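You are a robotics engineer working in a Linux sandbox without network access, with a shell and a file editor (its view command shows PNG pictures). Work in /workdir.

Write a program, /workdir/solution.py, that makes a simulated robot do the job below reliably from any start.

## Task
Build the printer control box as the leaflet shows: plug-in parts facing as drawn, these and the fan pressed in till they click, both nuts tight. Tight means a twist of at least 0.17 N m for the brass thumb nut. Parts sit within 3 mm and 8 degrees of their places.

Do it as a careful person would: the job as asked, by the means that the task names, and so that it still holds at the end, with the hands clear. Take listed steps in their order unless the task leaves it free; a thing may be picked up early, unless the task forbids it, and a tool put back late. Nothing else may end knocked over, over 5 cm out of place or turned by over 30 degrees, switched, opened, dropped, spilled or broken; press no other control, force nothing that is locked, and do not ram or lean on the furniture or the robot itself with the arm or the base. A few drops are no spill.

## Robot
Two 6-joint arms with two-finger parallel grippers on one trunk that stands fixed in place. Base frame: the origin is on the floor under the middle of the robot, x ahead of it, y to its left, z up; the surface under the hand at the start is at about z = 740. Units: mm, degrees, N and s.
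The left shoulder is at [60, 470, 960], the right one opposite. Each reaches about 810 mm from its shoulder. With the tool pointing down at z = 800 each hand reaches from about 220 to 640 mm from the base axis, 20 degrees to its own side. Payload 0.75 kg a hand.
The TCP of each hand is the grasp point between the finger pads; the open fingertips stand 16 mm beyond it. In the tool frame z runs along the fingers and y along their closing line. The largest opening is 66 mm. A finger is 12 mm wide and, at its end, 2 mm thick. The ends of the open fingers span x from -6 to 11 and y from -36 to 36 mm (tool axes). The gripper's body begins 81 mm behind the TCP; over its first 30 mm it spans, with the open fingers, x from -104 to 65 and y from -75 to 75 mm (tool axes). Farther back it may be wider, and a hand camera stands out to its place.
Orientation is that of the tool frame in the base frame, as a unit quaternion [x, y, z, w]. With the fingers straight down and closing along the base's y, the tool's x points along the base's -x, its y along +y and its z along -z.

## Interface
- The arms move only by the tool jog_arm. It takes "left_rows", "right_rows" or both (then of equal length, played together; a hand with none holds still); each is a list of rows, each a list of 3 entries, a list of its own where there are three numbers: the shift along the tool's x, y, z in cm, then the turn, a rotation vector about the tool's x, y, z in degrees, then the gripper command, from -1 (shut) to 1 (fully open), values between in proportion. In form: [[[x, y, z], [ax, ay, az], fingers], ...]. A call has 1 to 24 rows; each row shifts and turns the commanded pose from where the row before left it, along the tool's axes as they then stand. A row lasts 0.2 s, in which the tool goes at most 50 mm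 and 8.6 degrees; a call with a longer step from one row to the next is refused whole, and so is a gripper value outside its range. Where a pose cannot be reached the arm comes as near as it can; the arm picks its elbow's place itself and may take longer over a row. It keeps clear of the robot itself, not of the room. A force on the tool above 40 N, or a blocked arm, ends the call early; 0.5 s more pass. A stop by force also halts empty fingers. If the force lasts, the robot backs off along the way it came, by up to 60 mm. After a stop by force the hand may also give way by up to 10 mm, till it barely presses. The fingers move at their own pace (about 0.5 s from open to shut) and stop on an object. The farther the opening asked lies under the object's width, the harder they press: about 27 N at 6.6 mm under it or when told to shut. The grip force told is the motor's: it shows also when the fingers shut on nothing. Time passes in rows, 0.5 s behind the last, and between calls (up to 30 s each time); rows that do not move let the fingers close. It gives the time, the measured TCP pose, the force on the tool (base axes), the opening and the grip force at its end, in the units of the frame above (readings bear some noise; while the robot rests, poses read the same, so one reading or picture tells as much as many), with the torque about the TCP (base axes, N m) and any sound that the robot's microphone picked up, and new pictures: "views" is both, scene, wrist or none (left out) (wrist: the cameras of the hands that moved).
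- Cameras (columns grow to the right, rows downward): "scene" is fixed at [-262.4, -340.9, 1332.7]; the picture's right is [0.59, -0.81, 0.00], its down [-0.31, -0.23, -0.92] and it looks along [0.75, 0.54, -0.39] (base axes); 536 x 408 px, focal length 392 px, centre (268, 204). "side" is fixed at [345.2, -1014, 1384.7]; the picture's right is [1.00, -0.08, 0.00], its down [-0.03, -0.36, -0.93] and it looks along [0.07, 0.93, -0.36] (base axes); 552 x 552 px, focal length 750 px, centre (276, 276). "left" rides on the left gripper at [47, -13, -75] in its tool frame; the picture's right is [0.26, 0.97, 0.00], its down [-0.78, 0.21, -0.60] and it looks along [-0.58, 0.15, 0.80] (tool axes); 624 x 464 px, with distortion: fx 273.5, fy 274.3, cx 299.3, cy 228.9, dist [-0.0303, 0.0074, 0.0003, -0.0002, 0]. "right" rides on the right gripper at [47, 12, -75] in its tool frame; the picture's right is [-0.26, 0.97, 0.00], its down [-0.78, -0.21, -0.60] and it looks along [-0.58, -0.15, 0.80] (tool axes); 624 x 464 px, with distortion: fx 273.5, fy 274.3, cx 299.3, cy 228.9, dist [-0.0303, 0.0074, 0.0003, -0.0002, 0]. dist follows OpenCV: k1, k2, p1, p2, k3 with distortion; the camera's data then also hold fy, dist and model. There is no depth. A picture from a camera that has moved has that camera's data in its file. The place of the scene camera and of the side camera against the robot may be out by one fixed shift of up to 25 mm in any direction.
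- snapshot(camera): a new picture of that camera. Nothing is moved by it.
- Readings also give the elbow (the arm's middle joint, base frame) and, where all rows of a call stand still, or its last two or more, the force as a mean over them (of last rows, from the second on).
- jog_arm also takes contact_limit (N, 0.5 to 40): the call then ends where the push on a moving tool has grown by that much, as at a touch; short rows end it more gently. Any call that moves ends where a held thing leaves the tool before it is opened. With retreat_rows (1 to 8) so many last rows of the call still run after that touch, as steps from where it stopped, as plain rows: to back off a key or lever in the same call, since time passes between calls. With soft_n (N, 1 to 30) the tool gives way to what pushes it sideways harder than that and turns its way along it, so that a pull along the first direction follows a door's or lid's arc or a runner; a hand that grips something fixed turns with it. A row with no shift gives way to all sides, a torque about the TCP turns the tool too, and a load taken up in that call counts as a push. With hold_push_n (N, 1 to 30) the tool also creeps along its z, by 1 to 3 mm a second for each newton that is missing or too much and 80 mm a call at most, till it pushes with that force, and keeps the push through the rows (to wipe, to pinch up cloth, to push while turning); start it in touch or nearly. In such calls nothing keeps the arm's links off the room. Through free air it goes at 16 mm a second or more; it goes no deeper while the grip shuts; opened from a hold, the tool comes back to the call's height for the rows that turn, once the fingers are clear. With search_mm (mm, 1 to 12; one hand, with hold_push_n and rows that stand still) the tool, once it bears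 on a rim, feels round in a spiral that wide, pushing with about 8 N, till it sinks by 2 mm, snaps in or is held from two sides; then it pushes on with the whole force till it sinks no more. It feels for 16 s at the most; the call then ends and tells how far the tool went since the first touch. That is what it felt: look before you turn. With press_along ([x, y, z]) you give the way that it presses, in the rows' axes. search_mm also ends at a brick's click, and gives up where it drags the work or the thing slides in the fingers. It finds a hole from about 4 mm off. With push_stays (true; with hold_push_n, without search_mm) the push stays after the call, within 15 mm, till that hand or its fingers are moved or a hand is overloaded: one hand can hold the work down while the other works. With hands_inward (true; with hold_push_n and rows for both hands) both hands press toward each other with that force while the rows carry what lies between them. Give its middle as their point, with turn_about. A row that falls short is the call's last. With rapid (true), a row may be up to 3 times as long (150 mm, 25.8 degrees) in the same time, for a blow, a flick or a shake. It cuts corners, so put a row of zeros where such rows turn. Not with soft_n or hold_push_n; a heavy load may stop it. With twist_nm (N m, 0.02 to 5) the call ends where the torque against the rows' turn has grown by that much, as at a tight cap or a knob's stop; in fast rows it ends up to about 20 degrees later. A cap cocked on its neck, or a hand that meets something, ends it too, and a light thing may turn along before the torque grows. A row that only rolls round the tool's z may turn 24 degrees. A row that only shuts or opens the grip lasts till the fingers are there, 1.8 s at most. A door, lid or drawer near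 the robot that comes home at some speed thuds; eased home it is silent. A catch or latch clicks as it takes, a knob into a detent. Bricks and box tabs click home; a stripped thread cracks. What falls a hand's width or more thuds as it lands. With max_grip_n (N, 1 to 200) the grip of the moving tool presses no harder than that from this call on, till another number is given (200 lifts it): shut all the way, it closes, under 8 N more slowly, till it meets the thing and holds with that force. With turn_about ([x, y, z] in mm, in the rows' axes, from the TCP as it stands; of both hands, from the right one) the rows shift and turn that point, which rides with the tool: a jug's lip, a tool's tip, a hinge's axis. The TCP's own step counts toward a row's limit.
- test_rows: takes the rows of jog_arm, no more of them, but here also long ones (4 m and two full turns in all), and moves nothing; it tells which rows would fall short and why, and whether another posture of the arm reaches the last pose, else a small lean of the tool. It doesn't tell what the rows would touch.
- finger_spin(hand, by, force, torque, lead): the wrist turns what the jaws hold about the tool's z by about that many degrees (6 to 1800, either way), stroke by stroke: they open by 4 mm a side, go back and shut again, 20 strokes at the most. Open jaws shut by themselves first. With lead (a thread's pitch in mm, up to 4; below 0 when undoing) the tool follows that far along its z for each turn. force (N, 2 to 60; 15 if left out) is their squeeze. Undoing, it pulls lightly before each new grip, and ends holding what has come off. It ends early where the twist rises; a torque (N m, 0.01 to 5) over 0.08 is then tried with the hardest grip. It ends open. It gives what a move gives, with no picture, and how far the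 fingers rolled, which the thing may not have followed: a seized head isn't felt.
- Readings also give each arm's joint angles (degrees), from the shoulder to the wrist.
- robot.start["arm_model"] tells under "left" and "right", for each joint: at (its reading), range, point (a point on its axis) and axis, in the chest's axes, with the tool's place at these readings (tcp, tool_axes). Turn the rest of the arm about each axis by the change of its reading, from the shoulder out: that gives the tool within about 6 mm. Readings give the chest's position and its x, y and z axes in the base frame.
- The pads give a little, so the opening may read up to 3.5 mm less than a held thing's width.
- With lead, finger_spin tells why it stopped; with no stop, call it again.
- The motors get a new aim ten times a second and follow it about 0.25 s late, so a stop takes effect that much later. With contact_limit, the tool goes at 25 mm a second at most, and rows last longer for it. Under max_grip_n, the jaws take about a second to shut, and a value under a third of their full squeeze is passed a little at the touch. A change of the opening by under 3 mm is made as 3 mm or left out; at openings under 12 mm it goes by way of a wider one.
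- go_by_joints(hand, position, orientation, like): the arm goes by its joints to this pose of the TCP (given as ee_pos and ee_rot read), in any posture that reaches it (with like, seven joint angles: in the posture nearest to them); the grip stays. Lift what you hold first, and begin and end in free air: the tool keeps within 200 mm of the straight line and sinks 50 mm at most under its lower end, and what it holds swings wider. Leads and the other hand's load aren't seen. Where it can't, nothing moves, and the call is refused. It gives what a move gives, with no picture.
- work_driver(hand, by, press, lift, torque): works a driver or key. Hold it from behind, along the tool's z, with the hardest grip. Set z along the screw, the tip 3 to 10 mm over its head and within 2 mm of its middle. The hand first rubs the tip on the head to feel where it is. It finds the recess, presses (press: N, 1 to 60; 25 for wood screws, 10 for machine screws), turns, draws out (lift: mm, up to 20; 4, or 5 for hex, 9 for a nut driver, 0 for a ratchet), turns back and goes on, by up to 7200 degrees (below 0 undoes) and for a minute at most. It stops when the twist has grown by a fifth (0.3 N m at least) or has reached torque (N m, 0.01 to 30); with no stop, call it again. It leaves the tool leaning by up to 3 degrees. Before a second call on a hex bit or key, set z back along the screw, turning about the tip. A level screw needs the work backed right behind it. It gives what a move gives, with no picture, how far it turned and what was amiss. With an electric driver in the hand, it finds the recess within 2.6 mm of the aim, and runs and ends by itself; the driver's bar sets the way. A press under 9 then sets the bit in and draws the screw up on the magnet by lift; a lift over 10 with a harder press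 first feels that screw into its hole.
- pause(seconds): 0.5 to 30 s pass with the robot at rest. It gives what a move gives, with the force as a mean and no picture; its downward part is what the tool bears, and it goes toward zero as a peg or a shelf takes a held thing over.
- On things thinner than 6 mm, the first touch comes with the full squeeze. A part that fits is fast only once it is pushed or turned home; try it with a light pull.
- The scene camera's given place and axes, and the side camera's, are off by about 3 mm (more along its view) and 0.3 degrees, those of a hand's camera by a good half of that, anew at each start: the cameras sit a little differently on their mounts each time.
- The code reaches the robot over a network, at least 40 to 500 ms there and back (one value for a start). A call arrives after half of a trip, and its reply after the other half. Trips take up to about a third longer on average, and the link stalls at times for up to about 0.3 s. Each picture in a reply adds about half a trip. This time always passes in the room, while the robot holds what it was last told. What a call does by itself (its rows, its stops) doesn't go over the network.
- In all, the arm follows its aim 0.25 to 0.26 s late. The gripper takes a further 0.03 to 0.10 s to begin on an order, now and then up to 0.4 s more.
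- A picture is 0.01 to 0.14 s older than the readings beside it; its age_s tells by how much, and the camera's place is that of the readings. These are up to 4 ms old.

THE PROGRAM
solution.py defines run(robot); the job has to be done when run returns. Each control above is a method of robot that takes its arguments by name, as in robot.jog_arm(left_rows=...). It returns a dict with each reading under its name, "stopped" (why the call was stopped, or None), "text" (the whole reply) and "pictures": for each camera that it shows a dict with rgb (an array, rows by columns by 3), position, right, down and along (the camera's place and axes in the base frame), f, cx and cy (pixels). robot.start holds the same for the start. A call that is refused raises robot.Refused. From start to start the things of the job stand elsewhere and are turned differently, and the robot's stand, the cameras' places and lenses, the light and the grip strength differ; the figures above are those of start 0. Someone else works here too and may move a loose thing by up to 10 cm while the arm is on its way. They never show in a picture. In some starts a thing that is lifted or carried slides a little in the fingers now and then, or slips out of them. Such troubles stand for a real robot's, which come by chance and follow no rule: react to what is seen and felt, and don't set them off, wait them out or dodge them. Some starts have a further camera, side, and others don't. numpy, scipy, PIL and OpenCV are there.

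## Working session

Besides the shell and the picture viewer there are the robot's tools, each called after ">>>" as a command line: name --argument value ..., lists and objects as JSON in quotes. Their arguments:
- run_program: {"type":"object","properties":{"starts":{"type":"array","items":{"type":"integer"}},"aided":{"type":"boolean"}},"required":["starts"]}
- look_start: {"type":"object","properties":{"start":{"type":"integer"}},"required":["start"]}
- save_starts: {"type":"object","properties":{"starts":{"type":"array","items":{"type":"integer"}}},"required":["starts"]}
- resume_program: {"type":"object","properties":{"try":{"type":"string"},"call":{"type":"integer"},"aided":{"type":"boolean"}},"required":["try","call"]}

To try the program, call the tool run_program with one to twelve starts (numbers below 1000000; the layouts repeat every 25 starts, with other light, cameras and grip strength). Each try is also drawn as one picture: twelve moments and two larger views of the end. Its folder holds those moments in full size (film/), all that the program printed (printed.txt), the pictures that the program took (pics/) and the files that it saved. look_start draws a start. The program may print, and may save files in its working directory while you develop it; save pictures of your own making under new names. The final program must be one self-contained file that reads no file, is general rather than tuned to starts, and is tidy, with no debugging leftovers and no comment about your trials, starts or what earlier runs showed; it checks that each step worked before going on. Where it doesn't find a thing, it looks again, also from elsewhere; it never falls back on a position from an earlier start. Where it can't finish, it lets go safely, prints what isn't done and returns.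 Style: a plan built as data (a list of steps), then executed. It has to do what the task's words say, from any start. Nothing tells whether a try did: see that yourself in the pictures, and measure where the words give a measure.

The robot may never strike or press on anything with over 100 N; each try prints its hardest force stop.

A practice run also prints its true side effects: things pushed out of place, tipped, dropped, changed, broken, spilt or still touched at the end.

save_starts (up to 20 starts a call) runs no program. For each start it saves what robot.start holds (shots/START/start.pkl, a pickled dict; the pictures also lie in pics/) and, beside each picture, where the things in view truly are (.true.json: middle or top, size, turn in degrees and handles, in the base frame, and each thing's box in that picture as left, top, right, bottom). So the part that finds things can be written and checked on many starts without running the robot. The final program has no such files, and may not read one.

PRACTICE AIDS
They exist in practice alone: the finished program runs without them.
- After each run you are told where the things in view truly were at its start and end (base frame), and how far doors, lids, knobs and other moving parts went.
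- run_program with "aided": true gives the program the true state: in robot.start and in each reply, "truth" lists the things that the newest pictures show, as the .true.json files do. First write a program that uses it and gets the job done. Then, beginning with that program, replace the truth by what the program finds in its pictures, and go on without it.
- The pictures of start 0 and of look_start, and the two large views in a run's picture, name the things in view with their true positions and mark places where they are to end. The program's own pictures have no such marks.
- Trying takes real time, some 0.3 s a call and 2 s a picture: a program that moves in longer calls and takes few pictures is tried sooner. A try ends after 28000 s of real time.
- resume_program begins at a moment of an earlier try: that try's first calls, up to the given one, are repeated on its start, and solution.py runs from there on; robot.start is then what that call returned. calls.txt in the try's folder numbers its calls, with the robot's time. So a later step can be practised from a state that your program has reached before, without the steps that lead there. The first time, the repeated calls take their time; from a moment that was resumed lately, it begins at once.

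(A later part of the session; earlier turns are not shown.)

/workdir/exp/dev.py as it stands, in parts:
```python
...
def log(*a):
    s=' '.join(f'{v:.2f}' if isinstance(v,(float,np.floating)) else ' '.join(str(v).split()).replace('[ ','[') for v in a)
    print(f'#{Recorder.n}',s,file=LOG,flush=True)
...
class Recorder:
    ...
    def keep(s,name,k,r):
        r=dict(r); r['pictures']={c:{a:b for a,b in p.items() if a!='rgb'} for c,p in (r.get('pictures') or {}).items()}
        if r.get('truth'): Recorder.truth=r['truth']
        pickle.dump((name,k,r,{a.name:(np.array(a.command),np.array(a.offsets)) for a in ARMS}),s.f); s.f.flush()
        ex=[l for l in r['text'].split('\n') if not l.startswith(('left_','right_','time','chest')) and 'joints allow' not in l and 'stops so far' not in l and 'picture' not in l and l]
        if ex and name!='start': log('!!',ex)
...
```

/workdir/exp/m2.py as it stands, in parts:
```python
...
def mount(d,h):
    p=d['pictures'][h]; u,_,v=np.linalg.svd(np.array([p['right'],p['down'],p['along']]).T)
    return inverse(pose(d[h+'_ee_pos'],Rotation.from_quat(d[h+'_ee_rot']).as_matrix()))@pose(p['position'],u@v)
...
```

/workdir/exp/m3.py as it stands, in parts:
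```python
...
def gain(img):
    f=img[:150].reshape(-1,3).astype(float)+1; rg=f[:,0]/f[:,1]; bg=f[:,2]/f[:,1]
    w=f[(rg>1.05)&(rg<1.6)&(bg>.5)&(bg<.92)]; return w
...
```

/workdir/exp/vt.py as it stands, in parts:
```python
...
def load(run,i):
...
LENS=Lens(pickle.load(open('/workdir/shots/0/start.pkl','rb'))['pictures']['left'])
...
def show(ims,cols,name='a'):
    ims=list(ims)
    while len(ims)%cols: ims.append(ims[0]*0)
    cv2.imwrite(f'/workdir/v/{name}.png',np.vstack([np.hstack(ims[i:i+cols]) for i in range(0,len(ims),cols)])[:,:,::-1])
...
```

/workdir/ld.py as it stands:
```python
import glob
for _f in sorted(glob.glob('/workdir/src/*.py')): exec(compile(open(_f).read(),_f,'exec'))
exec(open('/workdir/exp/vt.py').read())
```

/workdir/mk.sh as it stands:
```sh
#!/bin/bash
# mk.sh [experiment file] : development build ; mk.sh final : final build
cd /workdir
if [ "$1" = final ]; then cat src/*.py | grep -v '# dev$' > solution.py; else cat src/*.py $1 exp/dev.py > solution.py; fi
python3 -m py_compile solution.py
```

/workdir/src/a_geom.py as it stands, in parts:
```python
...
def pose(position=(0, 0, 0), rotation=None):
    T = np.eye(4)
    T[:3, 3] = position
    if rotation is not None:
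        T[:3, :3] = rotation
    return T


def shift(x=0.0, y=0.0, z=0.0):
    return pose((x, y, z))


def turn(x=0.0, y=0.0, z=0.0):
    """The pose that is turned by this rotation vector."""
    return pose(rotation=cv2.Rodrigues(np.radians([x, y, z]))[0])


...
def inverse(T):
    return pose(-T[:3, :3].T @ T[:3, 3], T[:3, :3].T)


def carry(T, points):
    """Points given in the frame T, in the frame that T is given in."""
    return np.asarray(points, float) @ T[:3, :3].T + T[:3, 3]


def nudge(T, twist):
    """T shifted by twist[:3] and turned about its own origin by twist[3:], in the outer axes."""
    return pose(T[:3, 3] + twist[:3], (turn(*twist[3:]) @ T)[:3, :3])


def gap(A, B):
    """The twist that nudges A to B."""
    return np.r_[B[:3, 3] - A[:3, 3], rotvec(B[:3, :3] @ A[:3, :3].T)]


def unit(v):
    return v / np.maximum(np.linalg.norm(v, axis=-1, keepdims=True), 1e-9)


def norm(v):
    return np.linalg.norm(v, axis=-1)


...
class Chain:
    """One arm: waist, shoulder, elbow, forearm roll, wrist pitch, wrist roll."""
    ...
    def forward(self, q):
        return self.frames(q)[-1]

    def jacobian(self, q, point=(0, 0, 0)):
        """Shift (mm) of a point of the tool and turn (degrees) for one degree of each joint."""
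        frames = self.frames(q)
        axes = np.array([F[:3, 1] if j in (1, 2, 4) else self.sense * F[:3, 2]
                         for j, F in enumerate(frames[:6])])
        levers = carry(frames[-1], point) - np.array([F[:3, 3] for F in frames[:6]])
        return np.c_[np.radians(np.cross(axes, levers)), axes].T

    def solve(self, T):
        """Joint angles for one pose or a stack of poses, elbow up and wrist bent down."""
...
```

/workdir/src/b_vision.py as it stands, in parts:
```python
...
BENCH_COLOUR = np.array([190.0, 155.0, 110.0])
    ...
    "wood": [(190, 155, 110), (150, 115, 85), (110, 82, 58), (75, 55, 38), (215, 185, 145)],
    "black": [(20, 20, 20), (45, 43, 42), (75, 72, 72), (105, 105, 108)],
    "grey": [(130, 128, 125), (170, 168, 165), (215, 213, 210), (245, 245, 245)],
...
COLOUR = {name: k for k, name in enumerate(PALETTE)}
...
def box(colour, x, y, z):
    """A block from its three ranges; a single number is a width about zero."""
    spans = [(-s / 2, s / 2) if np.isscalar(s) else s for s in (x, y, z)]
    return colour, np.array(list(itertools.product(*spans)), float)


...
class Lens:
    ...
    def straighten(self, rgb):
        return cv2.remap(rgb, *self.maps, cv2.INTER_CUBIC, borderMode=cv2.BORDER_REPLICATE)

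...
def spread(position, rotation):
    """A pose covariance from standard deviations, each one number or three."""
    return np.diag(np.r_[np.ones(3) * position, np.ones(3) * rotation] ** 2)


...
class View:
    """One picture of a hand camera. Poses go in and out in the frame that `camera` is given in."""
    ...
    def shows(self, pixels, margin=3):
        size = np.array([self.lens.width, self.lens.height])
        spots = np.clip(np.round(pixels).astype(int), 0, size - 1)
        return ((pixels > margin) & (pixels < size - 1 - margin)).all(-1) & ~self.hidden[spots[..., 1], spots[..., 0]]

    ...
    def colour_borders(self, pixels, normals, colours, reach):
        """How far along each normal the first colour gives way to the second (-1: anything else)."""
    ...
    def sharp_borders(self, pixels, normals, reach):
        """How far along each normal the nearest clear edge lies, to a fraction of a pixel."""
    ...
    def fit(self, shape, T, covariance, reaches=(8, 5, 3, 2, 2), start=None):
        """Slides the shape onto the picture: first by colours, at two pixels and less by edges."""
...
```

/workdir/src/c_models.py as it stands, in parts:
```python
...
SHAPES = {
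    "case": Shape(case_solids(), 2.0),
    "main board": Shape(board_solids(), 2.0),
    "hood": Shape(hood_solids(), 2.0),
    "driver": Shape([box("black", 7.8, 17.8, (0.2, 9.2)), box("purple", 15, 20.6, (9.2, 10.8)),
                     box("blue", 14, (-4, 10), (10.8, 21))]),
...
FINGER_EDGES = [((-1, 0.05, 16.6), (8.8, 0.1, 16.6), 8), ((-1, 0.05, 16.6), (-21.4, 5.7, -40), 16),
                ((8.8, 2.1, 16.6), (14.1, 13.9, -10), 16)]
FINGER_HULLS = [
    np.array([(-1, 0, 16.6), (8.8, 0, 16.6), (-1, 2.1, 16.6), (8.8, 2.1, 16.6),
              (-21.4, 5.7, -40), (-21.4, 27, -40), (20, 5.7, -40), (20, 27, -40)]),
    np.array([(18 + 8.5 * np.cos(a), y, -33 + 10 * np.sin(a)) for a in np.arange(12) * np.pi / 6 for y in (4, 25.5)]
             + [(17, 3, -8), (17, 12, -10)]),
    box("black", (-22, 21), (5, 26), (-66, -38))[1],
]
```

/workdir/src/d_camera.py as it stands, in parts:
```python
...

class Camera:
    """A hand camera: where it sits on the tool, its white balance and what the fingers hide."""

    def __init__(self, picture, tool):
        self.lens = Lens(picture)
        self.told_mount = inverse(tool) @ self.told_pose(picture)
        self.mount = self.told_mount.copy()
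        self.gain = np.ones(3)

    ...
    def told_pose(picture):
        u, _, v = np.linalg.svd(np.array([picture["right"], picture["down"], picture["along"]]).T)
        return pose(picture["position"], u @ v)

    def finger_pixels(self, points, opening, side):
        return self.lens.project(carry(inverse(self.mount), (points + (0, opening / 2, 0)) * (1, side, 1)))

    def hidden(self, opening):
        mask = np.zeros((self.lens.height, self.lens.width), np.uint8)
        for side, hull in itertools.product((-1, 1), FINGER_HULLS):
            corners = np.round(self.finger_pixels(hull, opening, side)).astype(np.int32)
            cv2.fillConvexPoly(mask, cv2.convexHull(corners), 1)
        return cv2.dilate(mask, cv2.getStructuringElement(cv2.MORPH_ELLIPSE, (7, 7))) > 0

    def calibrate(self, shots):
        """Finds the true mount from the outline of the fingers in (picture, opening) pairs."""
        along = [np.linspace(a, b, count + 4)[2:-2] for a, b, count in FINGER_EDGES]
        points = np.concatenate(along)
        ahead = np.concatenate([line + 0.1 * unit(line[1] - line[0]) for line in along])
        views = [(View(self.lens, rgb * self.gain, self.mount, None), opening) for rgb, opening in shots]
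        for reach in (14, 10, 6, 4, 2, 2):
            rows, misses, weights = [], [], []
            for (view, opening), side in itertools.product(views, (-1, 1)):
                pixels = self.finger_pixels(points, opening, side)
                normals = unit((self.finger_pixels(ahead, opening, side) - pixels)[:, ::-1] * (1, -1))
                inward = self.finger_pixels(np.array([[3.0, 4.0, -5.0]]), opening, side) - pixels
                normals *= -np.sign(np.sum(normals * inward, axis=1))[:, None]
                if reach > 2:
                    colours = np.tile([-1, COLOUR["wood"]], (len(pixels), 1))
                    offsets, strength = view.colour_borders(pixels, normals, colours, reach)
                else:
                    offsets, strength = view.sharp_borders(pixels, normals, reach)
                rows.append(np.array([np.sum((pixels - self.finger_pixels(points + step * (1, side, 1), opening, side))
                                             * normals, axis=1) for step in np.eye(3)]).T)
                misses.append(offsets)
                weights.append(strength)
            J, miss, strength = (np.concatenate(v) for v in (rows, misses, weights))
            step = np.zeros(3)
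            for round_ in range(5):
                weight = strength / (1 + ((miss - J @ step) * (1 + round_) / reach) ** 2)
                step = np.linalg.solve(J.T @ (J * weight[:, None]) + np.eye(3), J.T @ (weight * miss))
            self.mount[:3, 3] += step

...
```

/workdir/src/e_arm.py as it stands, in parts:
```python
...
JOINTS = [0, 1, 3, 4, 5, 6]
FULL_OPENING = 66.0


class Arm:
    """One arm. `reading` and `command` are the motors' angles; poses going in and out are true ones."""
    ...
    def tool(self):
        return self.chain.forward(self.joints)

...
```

```bash
cd /workdir; sed -i "s/ and 'picture' not in l and l\]/ and 'picture' not in l and l not in('','taken')]/" exp/dev.py
cat >> exp/vt.py <<'E'
def calls(run):
    dr=f'/workdir/runs/{run}'; f=open(dr+'/calls.pkl','rb'); L=[]
    while 1:
        try: L.append(pickle.load(f))
        except EOFError: break
    return L
def rgb_of(run,n,h):
    if n==0: return pickle.load(open(f'/workdir/runs/{run}/start.pkl','rb'))['pictures'][h]['rgb']
    return cv2.imread(f'/workdir/runs/{run}/pics/{n:03d}_{h}.png')[:,:,::-1].copy()
def shots(run,h):
    for n,(name,k,r,st) in enumerate(calls(run)):
        if h in r['pictures']:
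            r['pictures'][h]['rgb']=rgb_of(run,n,h); yield n,r
E
sed -i 's/^MASK=.*$//' exp/vt.py
cat > /tmp/t.py <<'E'
exec(open('/workdir/ld.py').read())
C=calls('008_start9')
print([k for k in C[6][2]])
for n,(name,k,r,st) in enumerate(C):
    t=[t['centre'] for t in r.get('truth') or [] if t['name']=='case hood']
    if n>44: print(n,name,t,r.get('right_ee_pos'),r.get('right_wrist_force'))
ims=[cv2.resize(r['pictures']['left']['rgb'][::-1,::-1],None,fx=.6,fy=.6,interpolation=cv2.INTER_AREA) for n,r in shots('008_start4','left')]
show(ims[1:13],4)
E
python3 /tmp/t.py
```

```text
['stopped', 'text', 'taken', 'truth', 'pictures']
45 jog_arm [[514.0, -145.0, 769.0]] [504.3, -232.0, 869.4] [-9.3, -1.5, 0.7]
46 snapshot [[514.0, -145.0, 769.0]] None None
47 jog_arm [[513.0, -175.0, 769.0]] [434.0, -124.7, 873.0] [5.5, 8.3, -1.4]
48 snapshot [[513.0, -175.0, 769.0]] None None
49 jog_arm [[513.0, -175.0, 769.0]] [481.8, -165.3, 861.7] [-1.4, -0.5, -3.9]
50 snapshot [[513.0, -175.0, 769.0]] None None
51 jog_arm [[513.0, -175.0, 769.0]] [521.9, -246.3, 857.3] [-10.6, -0.9, 1.2]
52 snapshot [[513.0, -175.0, 769.0]] None None
53 jog_arm [[513.0, -175.0, 769.0]] [421.9, -107.7, 856.6] [2.3, 4.0, -2.5]
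54 snapshot [[513.0, -175.0, 769.0]] None None
55 jog_arm [[513.0, -175.0, 769.0]] [453.8, -188.8, 877.8] [7.7, 6.1, -0.9]
56 snapshot [[513.0, -175.0, 769.0]] None None
57 jog_arm [[513.0, -175.0, 769.0]] [453.8, -187.5, 935.3] [-0.6, -1.3, -4.3]
58 jog_arm [[513.0, -175.0, 769.0]] [399.3, -11.1, 925.8] [-8.4, -11.0, -2.2]
59 snapshot [[513.0, -175.0, 769.0]] None None
60 jog_arm [[513.0, -175.0, 769.0]] [401.8, -8.9, 928.4] [4.7, 6.9, 0.3]
61 snapshot [[513.0, -175.0, 769.0]] None None
62 jog_arm [[513.0, -175.0, 769.0]] [301.8, -417.8, 954.4] [6.8, 2.4, 1.5][ WARN:0@0.948] global loadsave.cpp:275 findDecoder imread_('/workdir/runs/008_start4/pics/006_left.png'): can't open/read file: check file path/integrity
Traceback (most recent call last):
  File "/tmp/t.py", line 7, in <module>
    ims=[cv2.resize(r['pictures']['left']['rgb'][::-1,::-1],None,fx=.6,fy=.6,interpolation=cv2.INTER_AREA) for n,r in shots('008_start4','left')]
                                                                                                                      ~~~~~^^^^^^^^^^^^^^^^^^^^^
  File "<string>", line 131, in shots
  File "<string>", line 127, in rgb_of
TypeError: 'NoneType' object is not subscriptable
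```

View /workdir/v/a.png

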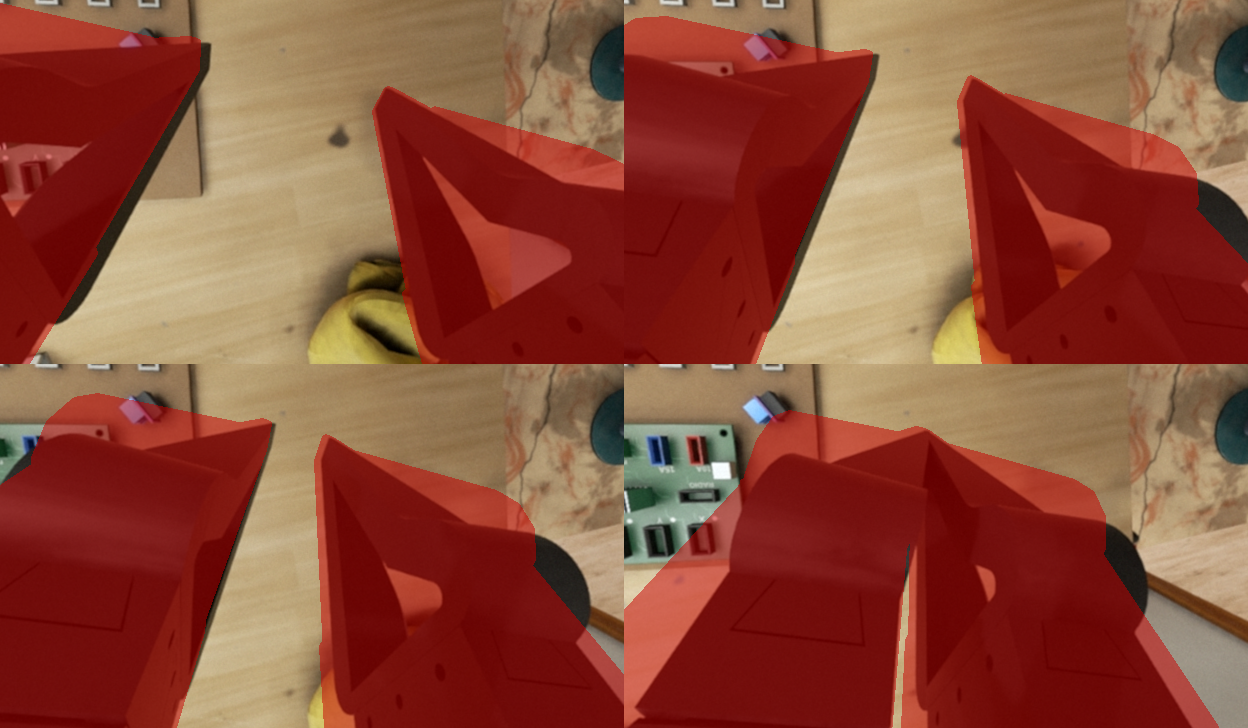

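```bash
cd /workdir; ls runs/008_start4/pics/*.png | xargs -n1 basename | head -12 | tr '\n' ' '; ls runs/008_start4/pics/*.png | wc -l; head -8 runs/008_start4/calls.txt
python3 - <<'E'
import re
s=open('/workdir/exp/vt.py').read()
i=s.index('def rgb_of')
s=s[:i]+'''def shots(run,h):
    files=sorted(glob.glob(f'/workdir/runs/{run}/pics/*_{h}*.png')); k=0; last={}
    for n,(name,_,r,st) in enumerate(calls(run)):
        last={**last,**r}
        if h in r['pictures']:
            r['pictures'][h]['rgb']=cv2.imread(files[k])[:,:,::-1].copy() if n else pickle.load(open(f'/workdir/runs/{run}/start.pkl','rb'))['pictures'][h]['rgb']
            k+=1; yield n,last
'''
open('/workdir/exp/vt.py','w').write(s)
E
cat > /tmp/t.py <<'E'
exec(open('/workdir/ld.py').read())
ims=[cv2.resize(r['pictures']['left']['rgb'][::-1,::-1],None,fx=.6,fy=.6,interpolation=cv2.INTER_AREA) for n,r in shots('008_start4','left')]
show(ims[0:12],4)
E
python3 /tmp/t.py
```

```text
000_left.png 000_right.png 000_scene.png 000_side.png 007_left.png 009_left.png 012_left.png 014_left.png 017_left.png 019_left.png 021_left.png 024_left.png 31
1 0.8 s go_by_joints
2 2.5 s jog_arm
3 3.3 s go_by_joints
4 6.1 s jog_arm
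5 7.6 s jog_arm
6 7.7 s snapshot
7 9.8 s jog_arm
8 9.9 s snapshotxargs: basename: terminated by signal 13
```

View /workdir/v/a.png

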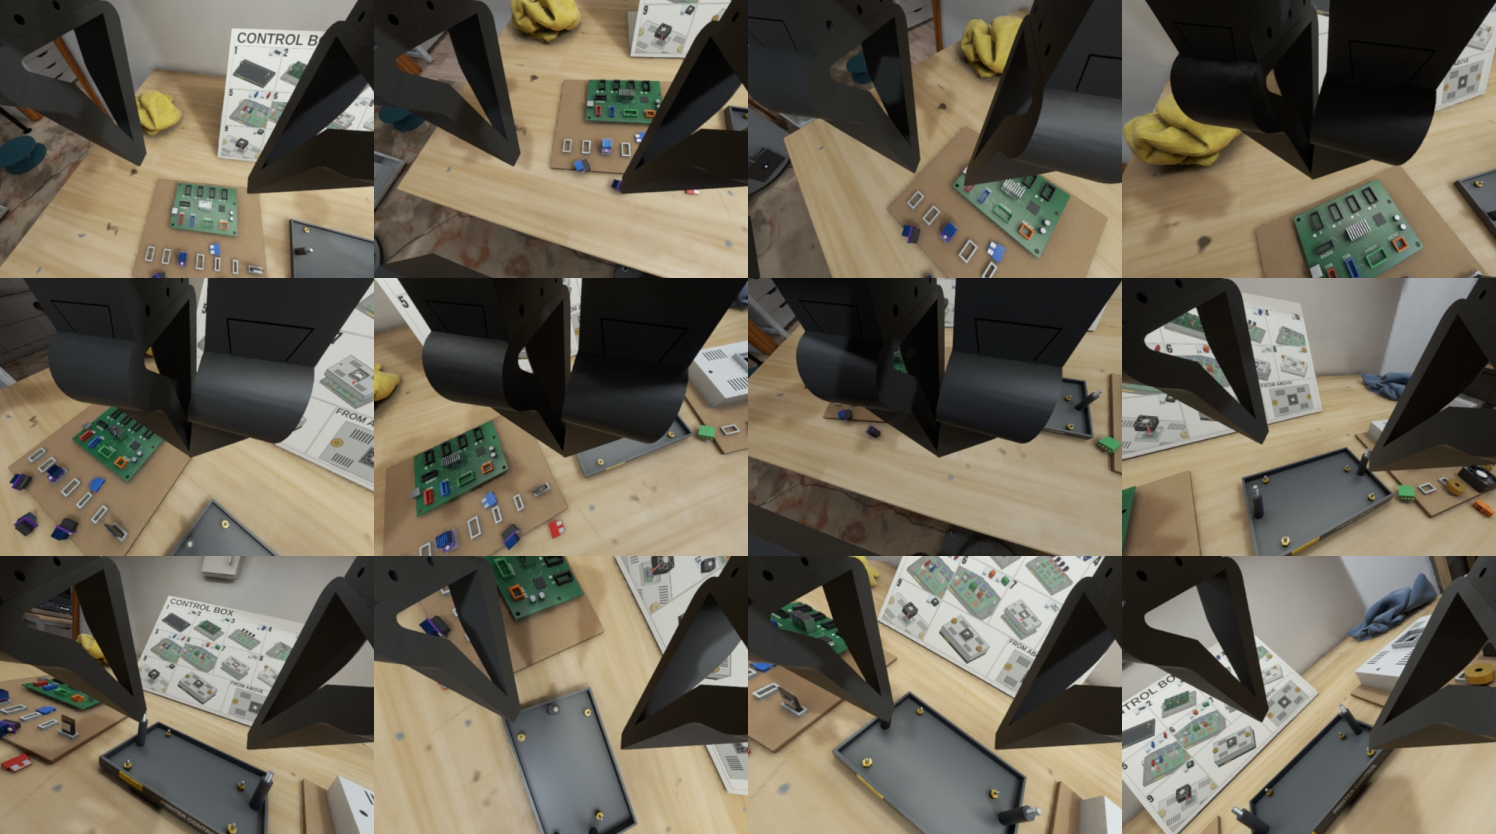

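```bash
cd /workdir; python3 - <<'E'
s=open('src/d_camera.py').read()
i=s.index('    def calibrate')
s=s[:i]+'''    def calibrate(self, images, opening):
        """Finds the true mount from the outline of the dark fingers, which stand alike in all images."""
        lines = [np.linspace(a, b, count + 4)[2:-2] for a, b, count in FINGER_EDGES]
        points = np.concatenate(lines)
        ahead = np.concatenate([line + 0.1 * unit(line[1] - line[0]) for line in lines])
        view = View(self.lens, np.mean(images, axis=0) * self.gain, self.mount, None)
        colours = np.tile([COLOUR["black"], -1], (len(points), 1))
        for reach in (14, 10, 6, 4, 2, 2):
            rows, borders = [], []
            for side in (-1, 1):
                pixels = self.finger_pixels(points, opening, side)
                normals = unit((self.finger_pixels(ahead, opening, side) - pixels)[:, ::-1] * (1, -1))
                inward = self.finger_pixels(np.array([[3.0, 4.0, -5.0]]), opening, side) - pixels
                normals *= -np.sign(np.sum(normals * inward, axis=1))[:, None]
                borders.append(view.colour_borders(pixels, normals, colours, reach) if reach > 2
                               else view.sharp_borders(pixels, normals, reach))
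                moved = [self.finger_pixels(points - step * (1, side, 1), opening, side) for step in np.eye(3)]
                rows.append(np.sum((moved - pixels) * normals, axis=2).T)
            J, (miss, strength) = np.concatenate(rows), np.concatenate(borders, axis=1)
            step = np.zeros(3)
            for round_ in range(5):
                weight = strength / (1 + ((miss - J @ step) * (1 + round_) / reach) ** 2)
                step = np.linalg.solve(J.T @ (J * weight[:, None]) + np.eye(3), J.T @ (weight * miss))
            self.mount[:3, 3] += step

    def balance(self, images):
        """Sets the white balance by the bench, which is the commonest colour in these images."""
        pixels = np.concatenate([image[~self.hidden(FULL_OPENING)][::7] for image in images]) + 1.0
        tints = np.log(pixels[:, ::2] / pixels[:, 1:2])
        middle = np.log(BENCH_COLOUR[::2] / BENCH_COLOUR[1])
        for width in (0.25, 0.15, 0.1, 0.07, 0.05, 0.05, 0.05):
            bench = (norm(tints - middle) < width) & (pixels[:, 0] > 80)
            middle = tints[bench].mean(0)
        self.gain = BENCH_COLOUR / np.percentile(pixels[bench], 70, axis=0)
'''
s=s.replace("class Camera:","FULL_OPENING = 66.0\n\n\nclass Camera:")
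open('src/d_camera.py','w').write(s)
s=open('src/e_arm.py').read().replace("FULL_OPENING = 66.0\n","");open('src/e_arm.py','w').write(s)
E
cat >> exp/vt.py <<'E'
CH={'left':Chain(np.array([60,470,960.]),-1),'right':Chain(np.array([60,-470,960.]),1)}
def reading(r,h):
    c=np.array(r[h+'_joint angles'])[JOINTS]; return c+np.linalg.pinv(CH[h].jacobian(c)[:3])@(r[h+'_ee_pos']-CH[h].forward(c)[:3,3])
def setup(run,h):
    S=[r for n,r in shots(run,h)]
    for r in S: r['img']=LENS.straighten(r['pictures'][h]['rgb']); r['q']=reading(r,h)
    c=Camera(S[0]['pictures'][h],CH[h].forward(S[0]['q']))
    c.balance([r['img'] for r in S[:7]]); c.calibrate([r['img'] for r in S if r[h+'_opening']>65.5][:6],66.0)
    return c,S
E
cat > /tmp/t.py <<'E'
exec(open('/workdir/ld.py').read())
for s in range(12):
  for h in('left','right'):
    c,S=setup(f'008_start{s}',h); g=c.gain; G=[]
    for r in S[:10]: c.balance([r['img']]); G.append(c.gain[1]/g[1])
    M=np.array([gap(c.told_mount,inverse(CH[h].forward(r['q']))@c.told_pose(r['pictures'][h])) for r in S])
    print(s,h[0],(c.mount[:3,3]-c.told_mount[:3,3]).round(1),g,np.round(G,1),M.std(0).max().round(2))
E
python3 /tmp/t.py
```

```text
0 l [ 0.3  3.3 11.8] [0.96 0.9  0.85] [1.  1.  1.1 1.  1.  1.  0.9 1.  1.  0.9] 0.35
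0 r [ 0.1 -1.7  6.5] [1.03 0.97 0.94] [1.  1.  1.  1.  1.3 0.9 1.  0.9 1.  0.9] 1.12
1 l [1.6 1.1 7.4] [1.08 1.02 0.94] [1.1 0.9 0.9 1.1 1.  1.  0.9 0.8 1.  0.9] 0.29
1 r [-2.3  0.5  0.3] [0.96 0.91 0.79] [0.9 1.1 1.  1.  1.  1.6 1.  1.  1.2 1.1] 0.85
2 l [ 0.2  3.9 14.2] [0.98 0.9  0.86] [1.1 1.6 0.9 1.1 1.  0.9 1.6 0.9 1.  0.9] 0.27
2 r [-0.7 -1.8  0.3] [0.83 0.79 0.74] [1.  1.6 1.  1.1 1.  1.9 1.  1.  1.1 1. ] 0.76
3 l [ 4.3 -1.9 -1.1] [0.93 0.89 0.81] [1.  1.4 1.  1.  0.9 0.8 1.6 0.8 0.8 0.8] 0.23
3 r [-1.6  2.8 10.9] [1.02 0.93 0.82] [1.  1.5 0.9 1.  1.1 1.7 1.  0.9 1.  0.9] 0.87
4 l [ 0.4 -0.4  1.5] [1.07 0.98 0.9 ] [1.  0.9 1.1 1.1 0.9 0.9 1.  1.  1.  0.9] 0.3
4 r [-0.4 -0.3  0.7] [1.12 1.   0.89] [1.  0.9 1.  1.2 1.3 1.  1.  0.9 0.9 1. ] 0.93
5 l [-1.1  1.5 10.2] [0.92 0.91 0.92] [0.9 1.2 0.9 1.  0.9 0.8 1.2 0.8 0.8 0.8] 0.22
5 r [ 1.2 -0.2  2.9] [1.02 1.05 1.11] [0.9 1.5 1.  1.  0.9 1.8 1.  0.9 1.  0.9] 0.86
6 l [-1.   0.3 12.4] [1.02 0.95 0.87] [1.  1.  1.  1.3 0.9 0.9 1.6 0.9 0.9 0.9] 0.33
6 r [ 1.8 -1.6 -1.2] [0.94 0.89 0.81] [1.  1.1 1.  1.  1.1 1.6 1.  1.  1.2 1. ] 0.9
7 l [0.6 1.8 7.2] [1.07 1.   0.96] [1.  1.  1.  1.1 1.1 0.9 0.9 0.9 0.9 1. ] 0.34
7 r [-0.2 -1.6  4. ] [1.03 0.97 0.93] [1.  1.  0.9 1.1 1.  1.1 1.1 1.  1.  1. ] 1.18
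8 l [1.5 1.3 6.8] [0.94 0.89 0.83] [1.  1.  1.  1.1 1.  0.8 0.8 0.9 1.  1. ] 0.34
8 r [1.7 1.2 1.7] [1.03 0.95 0.87] [0.9 1.  1.  1.  1.  1.  1.1 1.  1.  0.9] 1.02
9 l [-4.   2.1 13.3] [1.06 1.03 1.01] [1.  1.  1.  1.  0.9 0.8 0.9 0.9 0.9 0.9] 0.32
9 r [ 0.7 -2.1  2.1] [1.07 0.99 0.92] [0.9 1.  1.  1.1 1.  1.  1.  1.  1.  1.1] 0.91
10 l [ 1.1 -1.9  4.6] [0.97 0.9  0.88] [1.  1.  1.  1.1 1.  1.  0.9 0.9 0.9 0.9] 0.33
10 r [ 4.1 -0.6  5.8] [0.91 0.85 0.79] [1.  1.  1.  1.1 1.  1.  1.1 1.  1.3 1. ] 1.16
11 l [-0.   0.1  2.3] [1.03 0.94 0.82] [1.  1.  1.  1.1 0.9 0.9 1.6 0.9 1.  0.9] 0.3
11 r [ 0.1 -2.8  1.5] [0.99 0.91 0.81] [1.  1.6 1.  1.1 1.1 1.6 1.1 1.1 1.  1. ] 0.94
```

```bash
cd /workdir; cat > /tmp/t.py <<'E'
exec(open('/workdir/ld.py').read())
ims=[]
for s,h in((0,'left'),(3,'right')):
    c,S=setup(f'008_start{s}',h)
    im=np.mean([r['img'] for r in S if r[h+'_opening']>65.5][:6],0); v=View(LENS,im*c.gain,c.mount,None); im=im.astype(np.uint8)
    for side in(-1,1):
        for a,b,n in FINGER_EDGES:
            for u in c.finger_pixels(np.linspace(a,b,n),66,side): cv2.circle(im,tuple(np.round(u).astype(int)),1,(255,0,0),-1)
    ims+=[im,np.dstack([v.chance[...,1]*255]*3).astype(np.uint8)]
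M=np.array([gap(c.told_mount,inverse(CH[h].forward(r['q']))@c.told_pose(r['pictures'][h])) for r in S]); print(np.c_[M,[r['q'] for r in S]].round(1))
show(ims,2)
E
python3 /tmp/t.py
```

```text
[[  0.    0.    0.    0.    0.    0.   54.7  30.1  63.3   0.1  87.5  54.6]
 [ -0.5  -0.1   0.2   0.    0.    0.   35.2   3.1 112.9   7.2  73.8  32.7]
 [  0.3   0.8   0.3  -0.    0.1   0.   30.2  18.2  91.3  -0.8  78.7  -4.8]
 [ -0.5  -0.4  -0.1   0.    0.    0.   23.4  31.9  69.3   0.1  79.4  53.5]
 [ -0.9  -0.6  -0.2   0.    0.    0.   48.1  41.9  51.8   7.9  87.6  82.5]
 [  0.6  -0.1  -0.4  -0.   -0.   -0.   56.8  31.7  70.7  10.3  84.9  55.3]
 [  0.6   0.6  -0.5   0.    0.1   0.   29.   17.  101.2  -0.6  37.3   0.8]
 [ -0.1   1.6  -0.8  -0.    0.1   0.   10.2  30.8  90.2  41.2  51.7 -98. ]
 [ -0.6   2.3  -0.6  -0.1   0.1   0.   47.3  31.2  89.1 -41.2  52.6 -51.7]
 [ -0.3   1.4  -0.4   0.    0.1   0.   29.2  30.4  87.3  -0.5  42.5 -59.3]
 [  0.2   0.4  -0.5  -0.    0.    0.    4.7  38.6  81.4  47.5  63.6 -35.3]
 [ -0.9  -0.6  -0.5  -0.   -0.1  -0.   52.5  39.5  79.8 -47.2  64.3 124.9]
 [ -2.2   0.4  -1.   -0.1  -0.   -0.1  28.2  19.4 106.    0.6  24.8 149.6]
 [ -0.    0.5  -0.1  -0.    0.    0.1  53.5  38.9  57.5   0.2  72.3  28.3]
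 [  0.    1.7  -0.7  -0.    0.1   0.1  53.4  38.9  58.4   0.4  71.5 -41.7]]
```

View /workdir/v/a.png

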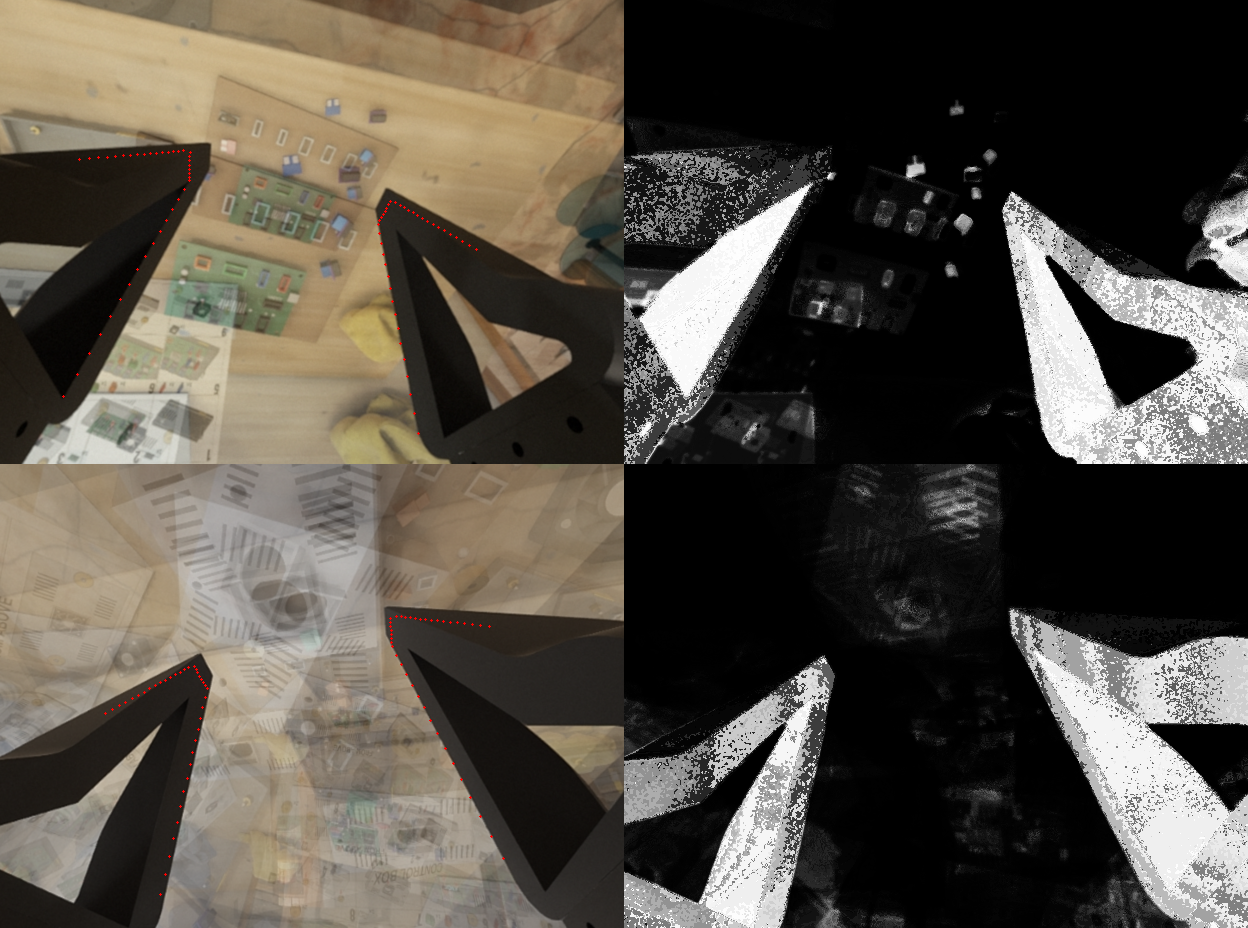

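```bash
cd /workdir; python3 - <<'E'
s=open('src/d_camera.py').read()
s=s.replace('''        view = View(self.lens, np.mean(images, axis=0) * self.gain, self.mount, None)
        colours = np.tile([COLOUR["black"], -1], (len(points), 1))
        for reach in (14, 10, 6, 4, 2, 2):
''','''        mean = np.mean(images, axis=0) * self.gain
        silhouette = np.clip(mean[..., [0, 0, 0]], 75, 110)
        for reach in (16, 12, 8, 4, 2, 2):
            view = View(self.lens, silhouette if reach > 2 else mean, self.mount, None)
''').replace('''view.colour_borders(pixels, normals, colours, reach) if reach > 2
                               else view.sharp_borders(pixels, normals, reach))''','view.sharp_borders(pixels, normals, reach))')
open('src/d_camera.py','w').write(s)
E
cat > /tmp/t.py <<'E'
exec(open('/workdir/ld.py').read())
for s in range(12):
  o=[]
  for h in('left','right'):
    c,S=setup(f'008_start{s}',h); a=c.mount[:3,3]-c.told_mount[:3,3]; c.mount=c.told_mount.copy(); c.calibrate([r['img'] for r in S if r[h+'_opening']>65.5][-3:],66.0)
    o+=[a.round(1),(c.mount[:3,3]-c.told_mount[:3,3]-a).round(1)]
  print(s,*o)
M=[inverse(d['T'])@d['C'] for d in (load('006_start6',i) for i in range(20))]; print(np.std([m[:3,3] for m in M],0))
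print(np.array([r['pictures'][h]['position']-carry(CH[h].forward(r['q']),c.told_mount[:3,3]) for r in S]).T.round(1))
E
python3 /tmp/t.py
```

```text
0 [ 1.9  0.5 -1.8] [0. 0. 0.] [-1.  -1.5  0.7] [-0. -0.  0.]
1 [0.7 1.  1.9] [ 0.1  0.  -0.2] [-2.3  0.5  0.3] [-0.  0.  0.]
2 [ 1.8  1.  -0.1] [-0. -0. -0.] [-0.1 -2.1 -1.5] [-0. -0. -0.]
3 [ 0.4  0.8 -0. ] [ 0.  -0.  -0.1] [-1.9  2.6  2.6] [ 0.1  0.  -0.2]
4 [ 0.2 -0.4  0.3] [0. 0. 0.] [-0.4 -0.3  0.7] [0. 0. 0.]
5 [ 0.5 -1.3 -2.5] [ 0. -0. -0.] [-1.   0.5 -1.7] [-0.  0. -0.]
6 [ 0.4 -2.6 -0.5] [ 0.1 -0.  -0.2] [ 1.9 -1.6 -1.3] [ 0.1  0.  -0.2]
7 [-0.2  1.8  2.5] [ 0.  -0.  -0.1] [-1.  -1.4 -0.6] [ 0.  -0.  -0.1]
8 [0.5 1.2 0.9] [-0.  -0.  -0.1] [ 0.8  1.3 -4. ] [ 0.   0.  -0.1]
9 [-1.8 -0.8  4.2] [ 0.1 -0.  -0.2] [ 0.1 -2.  -1.3] [ 0.   0.  -0.1]
10 [-2.3  0.2  2.8] [0. 0. 0.] [ 2.6 -0.3 -3.4] [ 0.   0.  -0.1]
11 [-0.2  0.1  1. ] [-0.  -0.   0.1] [ 0.1 -2.8  1.5] [ 0.   0.  -0.1]
[1.03 1.07 0.16]
[[ 0.   0.1  0.8 -0.8 -0.9  0.2  0.1  0.6 -0.2  0.5  0.2 -1.6 -2.3  0.4  0.6]
 [ 0.   0.   0.8  0.3  0.4 -0.2  0.   1.5  2.4  1.8  0.2  0.3  1.3  0.5  2. ]
 [ 0.   0.1 -0.1  0.2  0.6  0.3  0.4 -0.1  0.6  0.8 -0.4  0.3 -0.2  0.3  0.5]]
```

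```bash
cd /workdir; python3 - <<'E'
s=open('src/b_vision.py').read()
s=s.replace('"black": [(20, 20, 20), (45, 43, 42), (75, 72, 72), (105, 105, 108)]','"black": [(20, 20, 20), (35, 28, 20), (45, 43, 42), (75, 72, 72), (105, 105, 108), (60, 64, 70), (110, 115, 125)]')
open('src/b_vision.py','w').write(s)
s=open('src/c_models.py').read()
i=s.index('FINGER_HULLS')
s=s[:i]+'''FINGER_HULLS = [
    np.array([(-1, 0, 16.6), (8.8, 0, 16.6), (-1, 2.1, 16.6), (8.8, 2.1, 16.6),
              (-21.4, 5.7, -40), (-21.4, 27, -40), (20, 5.7, -40), (20, 27, -40)]),
    np.array([(18 + 8.5 * np.cos(a), y, -37 + 10 * np.sin(a)) for a in np.arange(12) * np.pi / 6 for y in (4, 27)]
             + [(14, 3, -10), (14, 13, -10)]),
    box("black", (-22, 21), (5, 26), (-66, -38))[1],
]
'''
open('src/c_models.py','w').write(s)
E
cat > /tmp/t.py <<'E'
exec(open('/workdir/ld.py').read())
c,S=setup('008_start0','left'); ims=[]
for i in(0,2,3,5):
    d=load('004',i); m=c.hidden(d['left_opening']); im=np.clip(d['img']**.6*9,0,255).astype(np.uint8); cv2.drawContours(im,cv2.findContours(m.astype(np.uint8),0,1)[0],-1,(255,0,0)); ims.append(im[100:400])
show(ims,2)
E
python3 /tmp/t.py
```

```text
(no output)
```

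View /workdir/v/a.png

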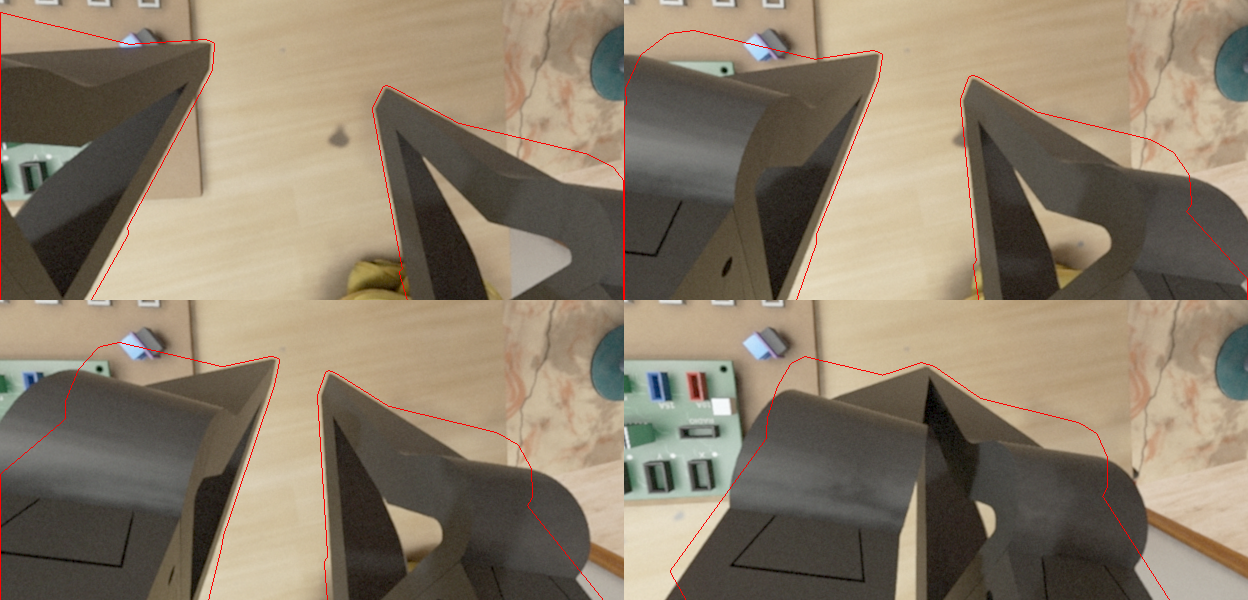

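```bash
cd /workdir; cat > /tmp/t.py <<'E'
exec(open('/workdir/ld.py').read())
from scipy.optimize import minimize
c,S=setup('008_start0','left'); D=[load('004',i) for i in(0,2,3,4,5)]
def dark(im):
    m=((im[...,0]<75)|((im.astype(int)[...,0]-im[...,2]<8)&(im[...,1].astype(int)-im[...,0]<8)&(im[...,0]<105))).astype(np.uint8); m=cv2.morphologyEx(m,cv2.MORPH_OPEN,np.ones((15,15))); return m>0
K=[dark(d['img']) for d in D]
def setp(p):
    FINGER_HULLS[1]=np.array([(p[0]+p[2]*np.cos(a),y,p[1]+p[2]*np.sin(a)) for a in np.arange(12)*np.pi/6 for y in(5,p[3])])
    FINGER_HULLS[2]=box('black',(-22,p[4]),(5,p[5]),(-66,-40))[1]
def f(p):
    setp(p); e=0
    for d,k in zip(D,K): m=c.hidden(d['left_opening']); e+=(m&~k)[:350].sum()+4*(k&~m)[:350].sum()
    return e
x=np.array([18,-41,8,26,21,26.]); r=minimize(f,x,method='Nelder-Mead',options=dict(initial_simplex=np.r_[[x],x+2*np.eye(6)],maxfev=600)); print(r.x); setp(r.x); ims=[]
for d in D[:2]+D[3:]:
    m=c.hidden(d['left_opening']); im=np.clip(d['img']**.6*9,0,255).astype(np.uint8); cv2.drawContours(im,cv2.findContours(m.astype(np.uint8),0,1)[0],-1,(255,0,0),2); ims.append(im[100::2,::2])
show(ims,2)
E
python3 /tmp/t.py
```

```text
[ 16.68 -48.14  10.07  28.01  23.17  28.12]
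```

View /workdir/v/a.png

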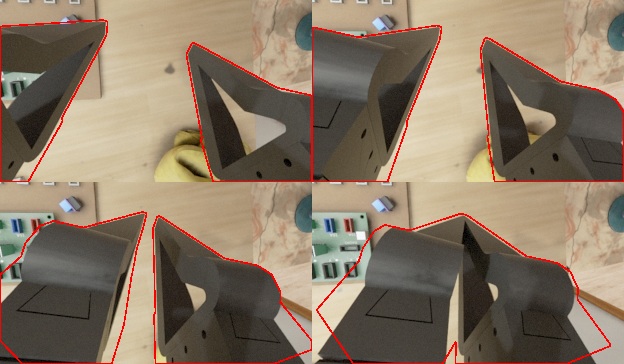

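```bash
cd /workdir; python3 - <<'E'
s=open('src/c_models.py').read()
i=s.index('    np.array([(18 + 8.5')
s=s[:i]+'''    np.array([(16.7 + 10 * np.cos(a), y, -48 + 10 * np.sin(a)) for a in np.arange(12) * np.pi / 6 for y in (5, 28)]),
    box("black", (-22, 23), (5.7, 28), (-66, -40))[1],
]
'''
open('src/c_models.py','w').write(s)
E
cat > exp/m5.py <<'E'
exec(open('/workdir/ld.py').read())
import multiprocessing as mp
cv2.setNumThreads(1)
BIG={'main board':('main board',-9.4),'control case':('case',-29),'case hood':('hood',-21)}
def job(a):
    s,h=a; c,S=setup(f'008_start{s}',h); O=[]; rng=np.random.default_rng(0); off=np.zeros(6); H=np.eye(6)/4; g=np.zeros(6)
    for i,r in enumerate(S):
        for t in r['truth']:
            if t['name'] not in BIG: continue
            k,dz=BIG[t['name']]; T0=pose(t['centre'])@turn(z=t['yaw'])@shift(z=dz); tool=CH[h].forward(r['q']+off)
            v=View(LENS,r['img']*c.gain,tool@c.mount,c.hidden(r[h+'_opening']))
            if v.shows(v.pixels(carry(T0,SHAPES[k].points))).mean()<.55 or norm(T0[:3,3]-v.camera[:3,3])>420: continue
            F=[v.fit(SHAPES[k],T0,spread(12,3),(20,14,8,5,3,2,2),start=nudge(T0,np.r_[d,0,0,0,0])) for d in((0,0),(12,0),(-12,0),(0,12),(0,-12))]
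            f=max(F,key=lambda f:f.edges)
            O.append((i,k,T0,r['q'],f.moved(inverse(tool)),t['tilt']))
            if f.edges>.55 and t['tilt']==0:
                J=CH[h].jacobian(r['q']+off,(inverse(tool)@f.T)[:3,3]); W=np.linalg.inv(spread(2,1)); H+=J.T@W@J; g+=J.T@W@(gap(f.T,T0)+J@off); off=np.linalg.solve(H,g)
    print(s,h,off.round(1),' '.join(f'{k[0]}{f.edges*10:.0f}' for i,k,T0,q,f,_ in O),flush=True)
    return O
if __name__=='__main__':
    A=[(s,h) for s in range(12) for h in('left','right')]
    pickle.dump(dict(zip(A,mp.Pool(2).map(job,A))),open('/workdir/bigfits.pkl','wb'))
E
export OMP_NUM_THREADS=1 OPENBLAS_NUM_THREADS=1; time python3 exp/m5.py
```

```text
1 right [-0.2  0.8 -1.3 -0.4  2.5 -2. ] h9 h9 h9 h9 h8 c7 h9 c6 h9 h8 h8 h8 c7 c6
0 left [ 0.8  0.6 -0.9 -2.9  1.4 -2.5] m7 m7 m8 m7 m7 m7 c5 m7 c6 c4 c6 c8 c6 c5
0 right [ 0.8 -0.2  0.  -1.5 -0.1 -3.7] c5 h5 h9 h4 h10 h9 h9 h9 h8
2 left [-0.5 -1.3  2.   2.8 -2.4  0.8] m7 m8 m7 c8 c8 c5 c6 h8 c8 c7 h4 c5
1 left [-0.8 -0.9  0.8  3.4 -1.5  2.8] m8 m8 c8 c8 m8 c6 c6 h7 c8 c5 h9 c5
2 right [-0.2 -1.7  2.3  1.5 -2.8 -3. ] h9 h9 h9 c7 h10 h9 h6 c7 h9 c8 h9 h9 h5 c8 c6
4 right [ 0.9 -0.6  0.7 -2.6  0.   1.7] h6 c5 h6 h9 h8 h9 h9 h9 h9 h8 c5 c5
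3 left [-0.4 -0.   0.3  0.6  1.  -0. ] m7 m7 c5 c5 c5 c5 c5 c5 h8 c4
5 left [-0.2 -1.1  1.4  1.2 -1.5 -0.7] m7 c7 c6 m8 c6 c5 c8 c5 h9 c4
3 right [-0.9 -0.1 -0.3  1.4  2.  -5.2] h9 h5 h6 h9 h9 h6 c7 h8 c7 h9 h8 h9 h5 c8 c6
5 right [ 0.4 -0.2  0.2 -1.2 -0.1  0.3] h9 h5 h9 h9 h9 h5 c6 h6 c6 h8 h8 h7 h8 c6 c5
4 left [ 0.6 -0.   0.  -1.6  0.   1.8] m7 m7 m7 m7 m7 m7 c7 c7 c5 c7 h9 c8 c6 h4 c4
6 left [-0.3  0.4 -0.5  0.3  0.9 -1. ] m7 m7 c7 c6 c8 m8 c5 c7 c7 c8 h8 c5
7 right [-0.  -0.1 -0.1 -0.6  1.9 -3.3] h6 h6 h5 h9 c7 h5 h4 h5 h8 c7 h9 h8 h8 h5 c7 c6
6 right [-0.2  0.2 -0.6  0.3  1.3 -1.4] h5 h7 c7 h9 h9 h6 h9 c7 h8 h8 h9 c6 c5
8 left [-0.3  0.7 -1.  -0.6  1.9  2.4] m7 m8 m7 m8 c5 c8 c5 c7 h9 c8 c8 h8 c4
7 left [-1.1  0.1 -0.4  2.2  1.1  4.5] m8 m8 m8 c9 c8 c6 c8 c8 c8 h9 c4
8 right [-0.4 -1.3  1.3  1.1 -0.5  2.2] h8 h6 h9 c6 h9 c6 h9 h5 c7 h6 c7 h8 h8 h8 h3 c5 c5
9 left [-0.3 -0.1  0.1  1.2 -0.2  4.1] m8 m7 m7 m8 c9 c8 c5 c6 c8 c7 h9 c5
10 right [ 0.7  0.3 -0.7 -2.9  1.6  1.5] h9 c7 h9 h9 h6 c8 h8 h9 h8 h8 h5 c6 c7
9 right [-0.6  0.5 -0.7  1.2  0.4 -0.3] h9 h9 h5 h9 h9 h5 h9 h5 c6 c5
11 left [ 0.2  0.2 -0.3 -1.5  0.4 -0.5] m7 m7 c6 m7 c7 c6 c6 c8 c4 c4
10 left [-0.9 -0.  -0.2  1.8  1.5 -0. ] m7 m8 m8 m7 m8 c7 c5 c6 c6 h8 c7 c5 h8 c4
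11 right [-0.8 -0.4  0.5  2.8 -0.5 -0.7] h7 h8 h9 h6 h9 c7 h9 h9 h9 h9 c8 c5
real	0m41.983s
user	1m21.049s
sys	0m0.760s
```

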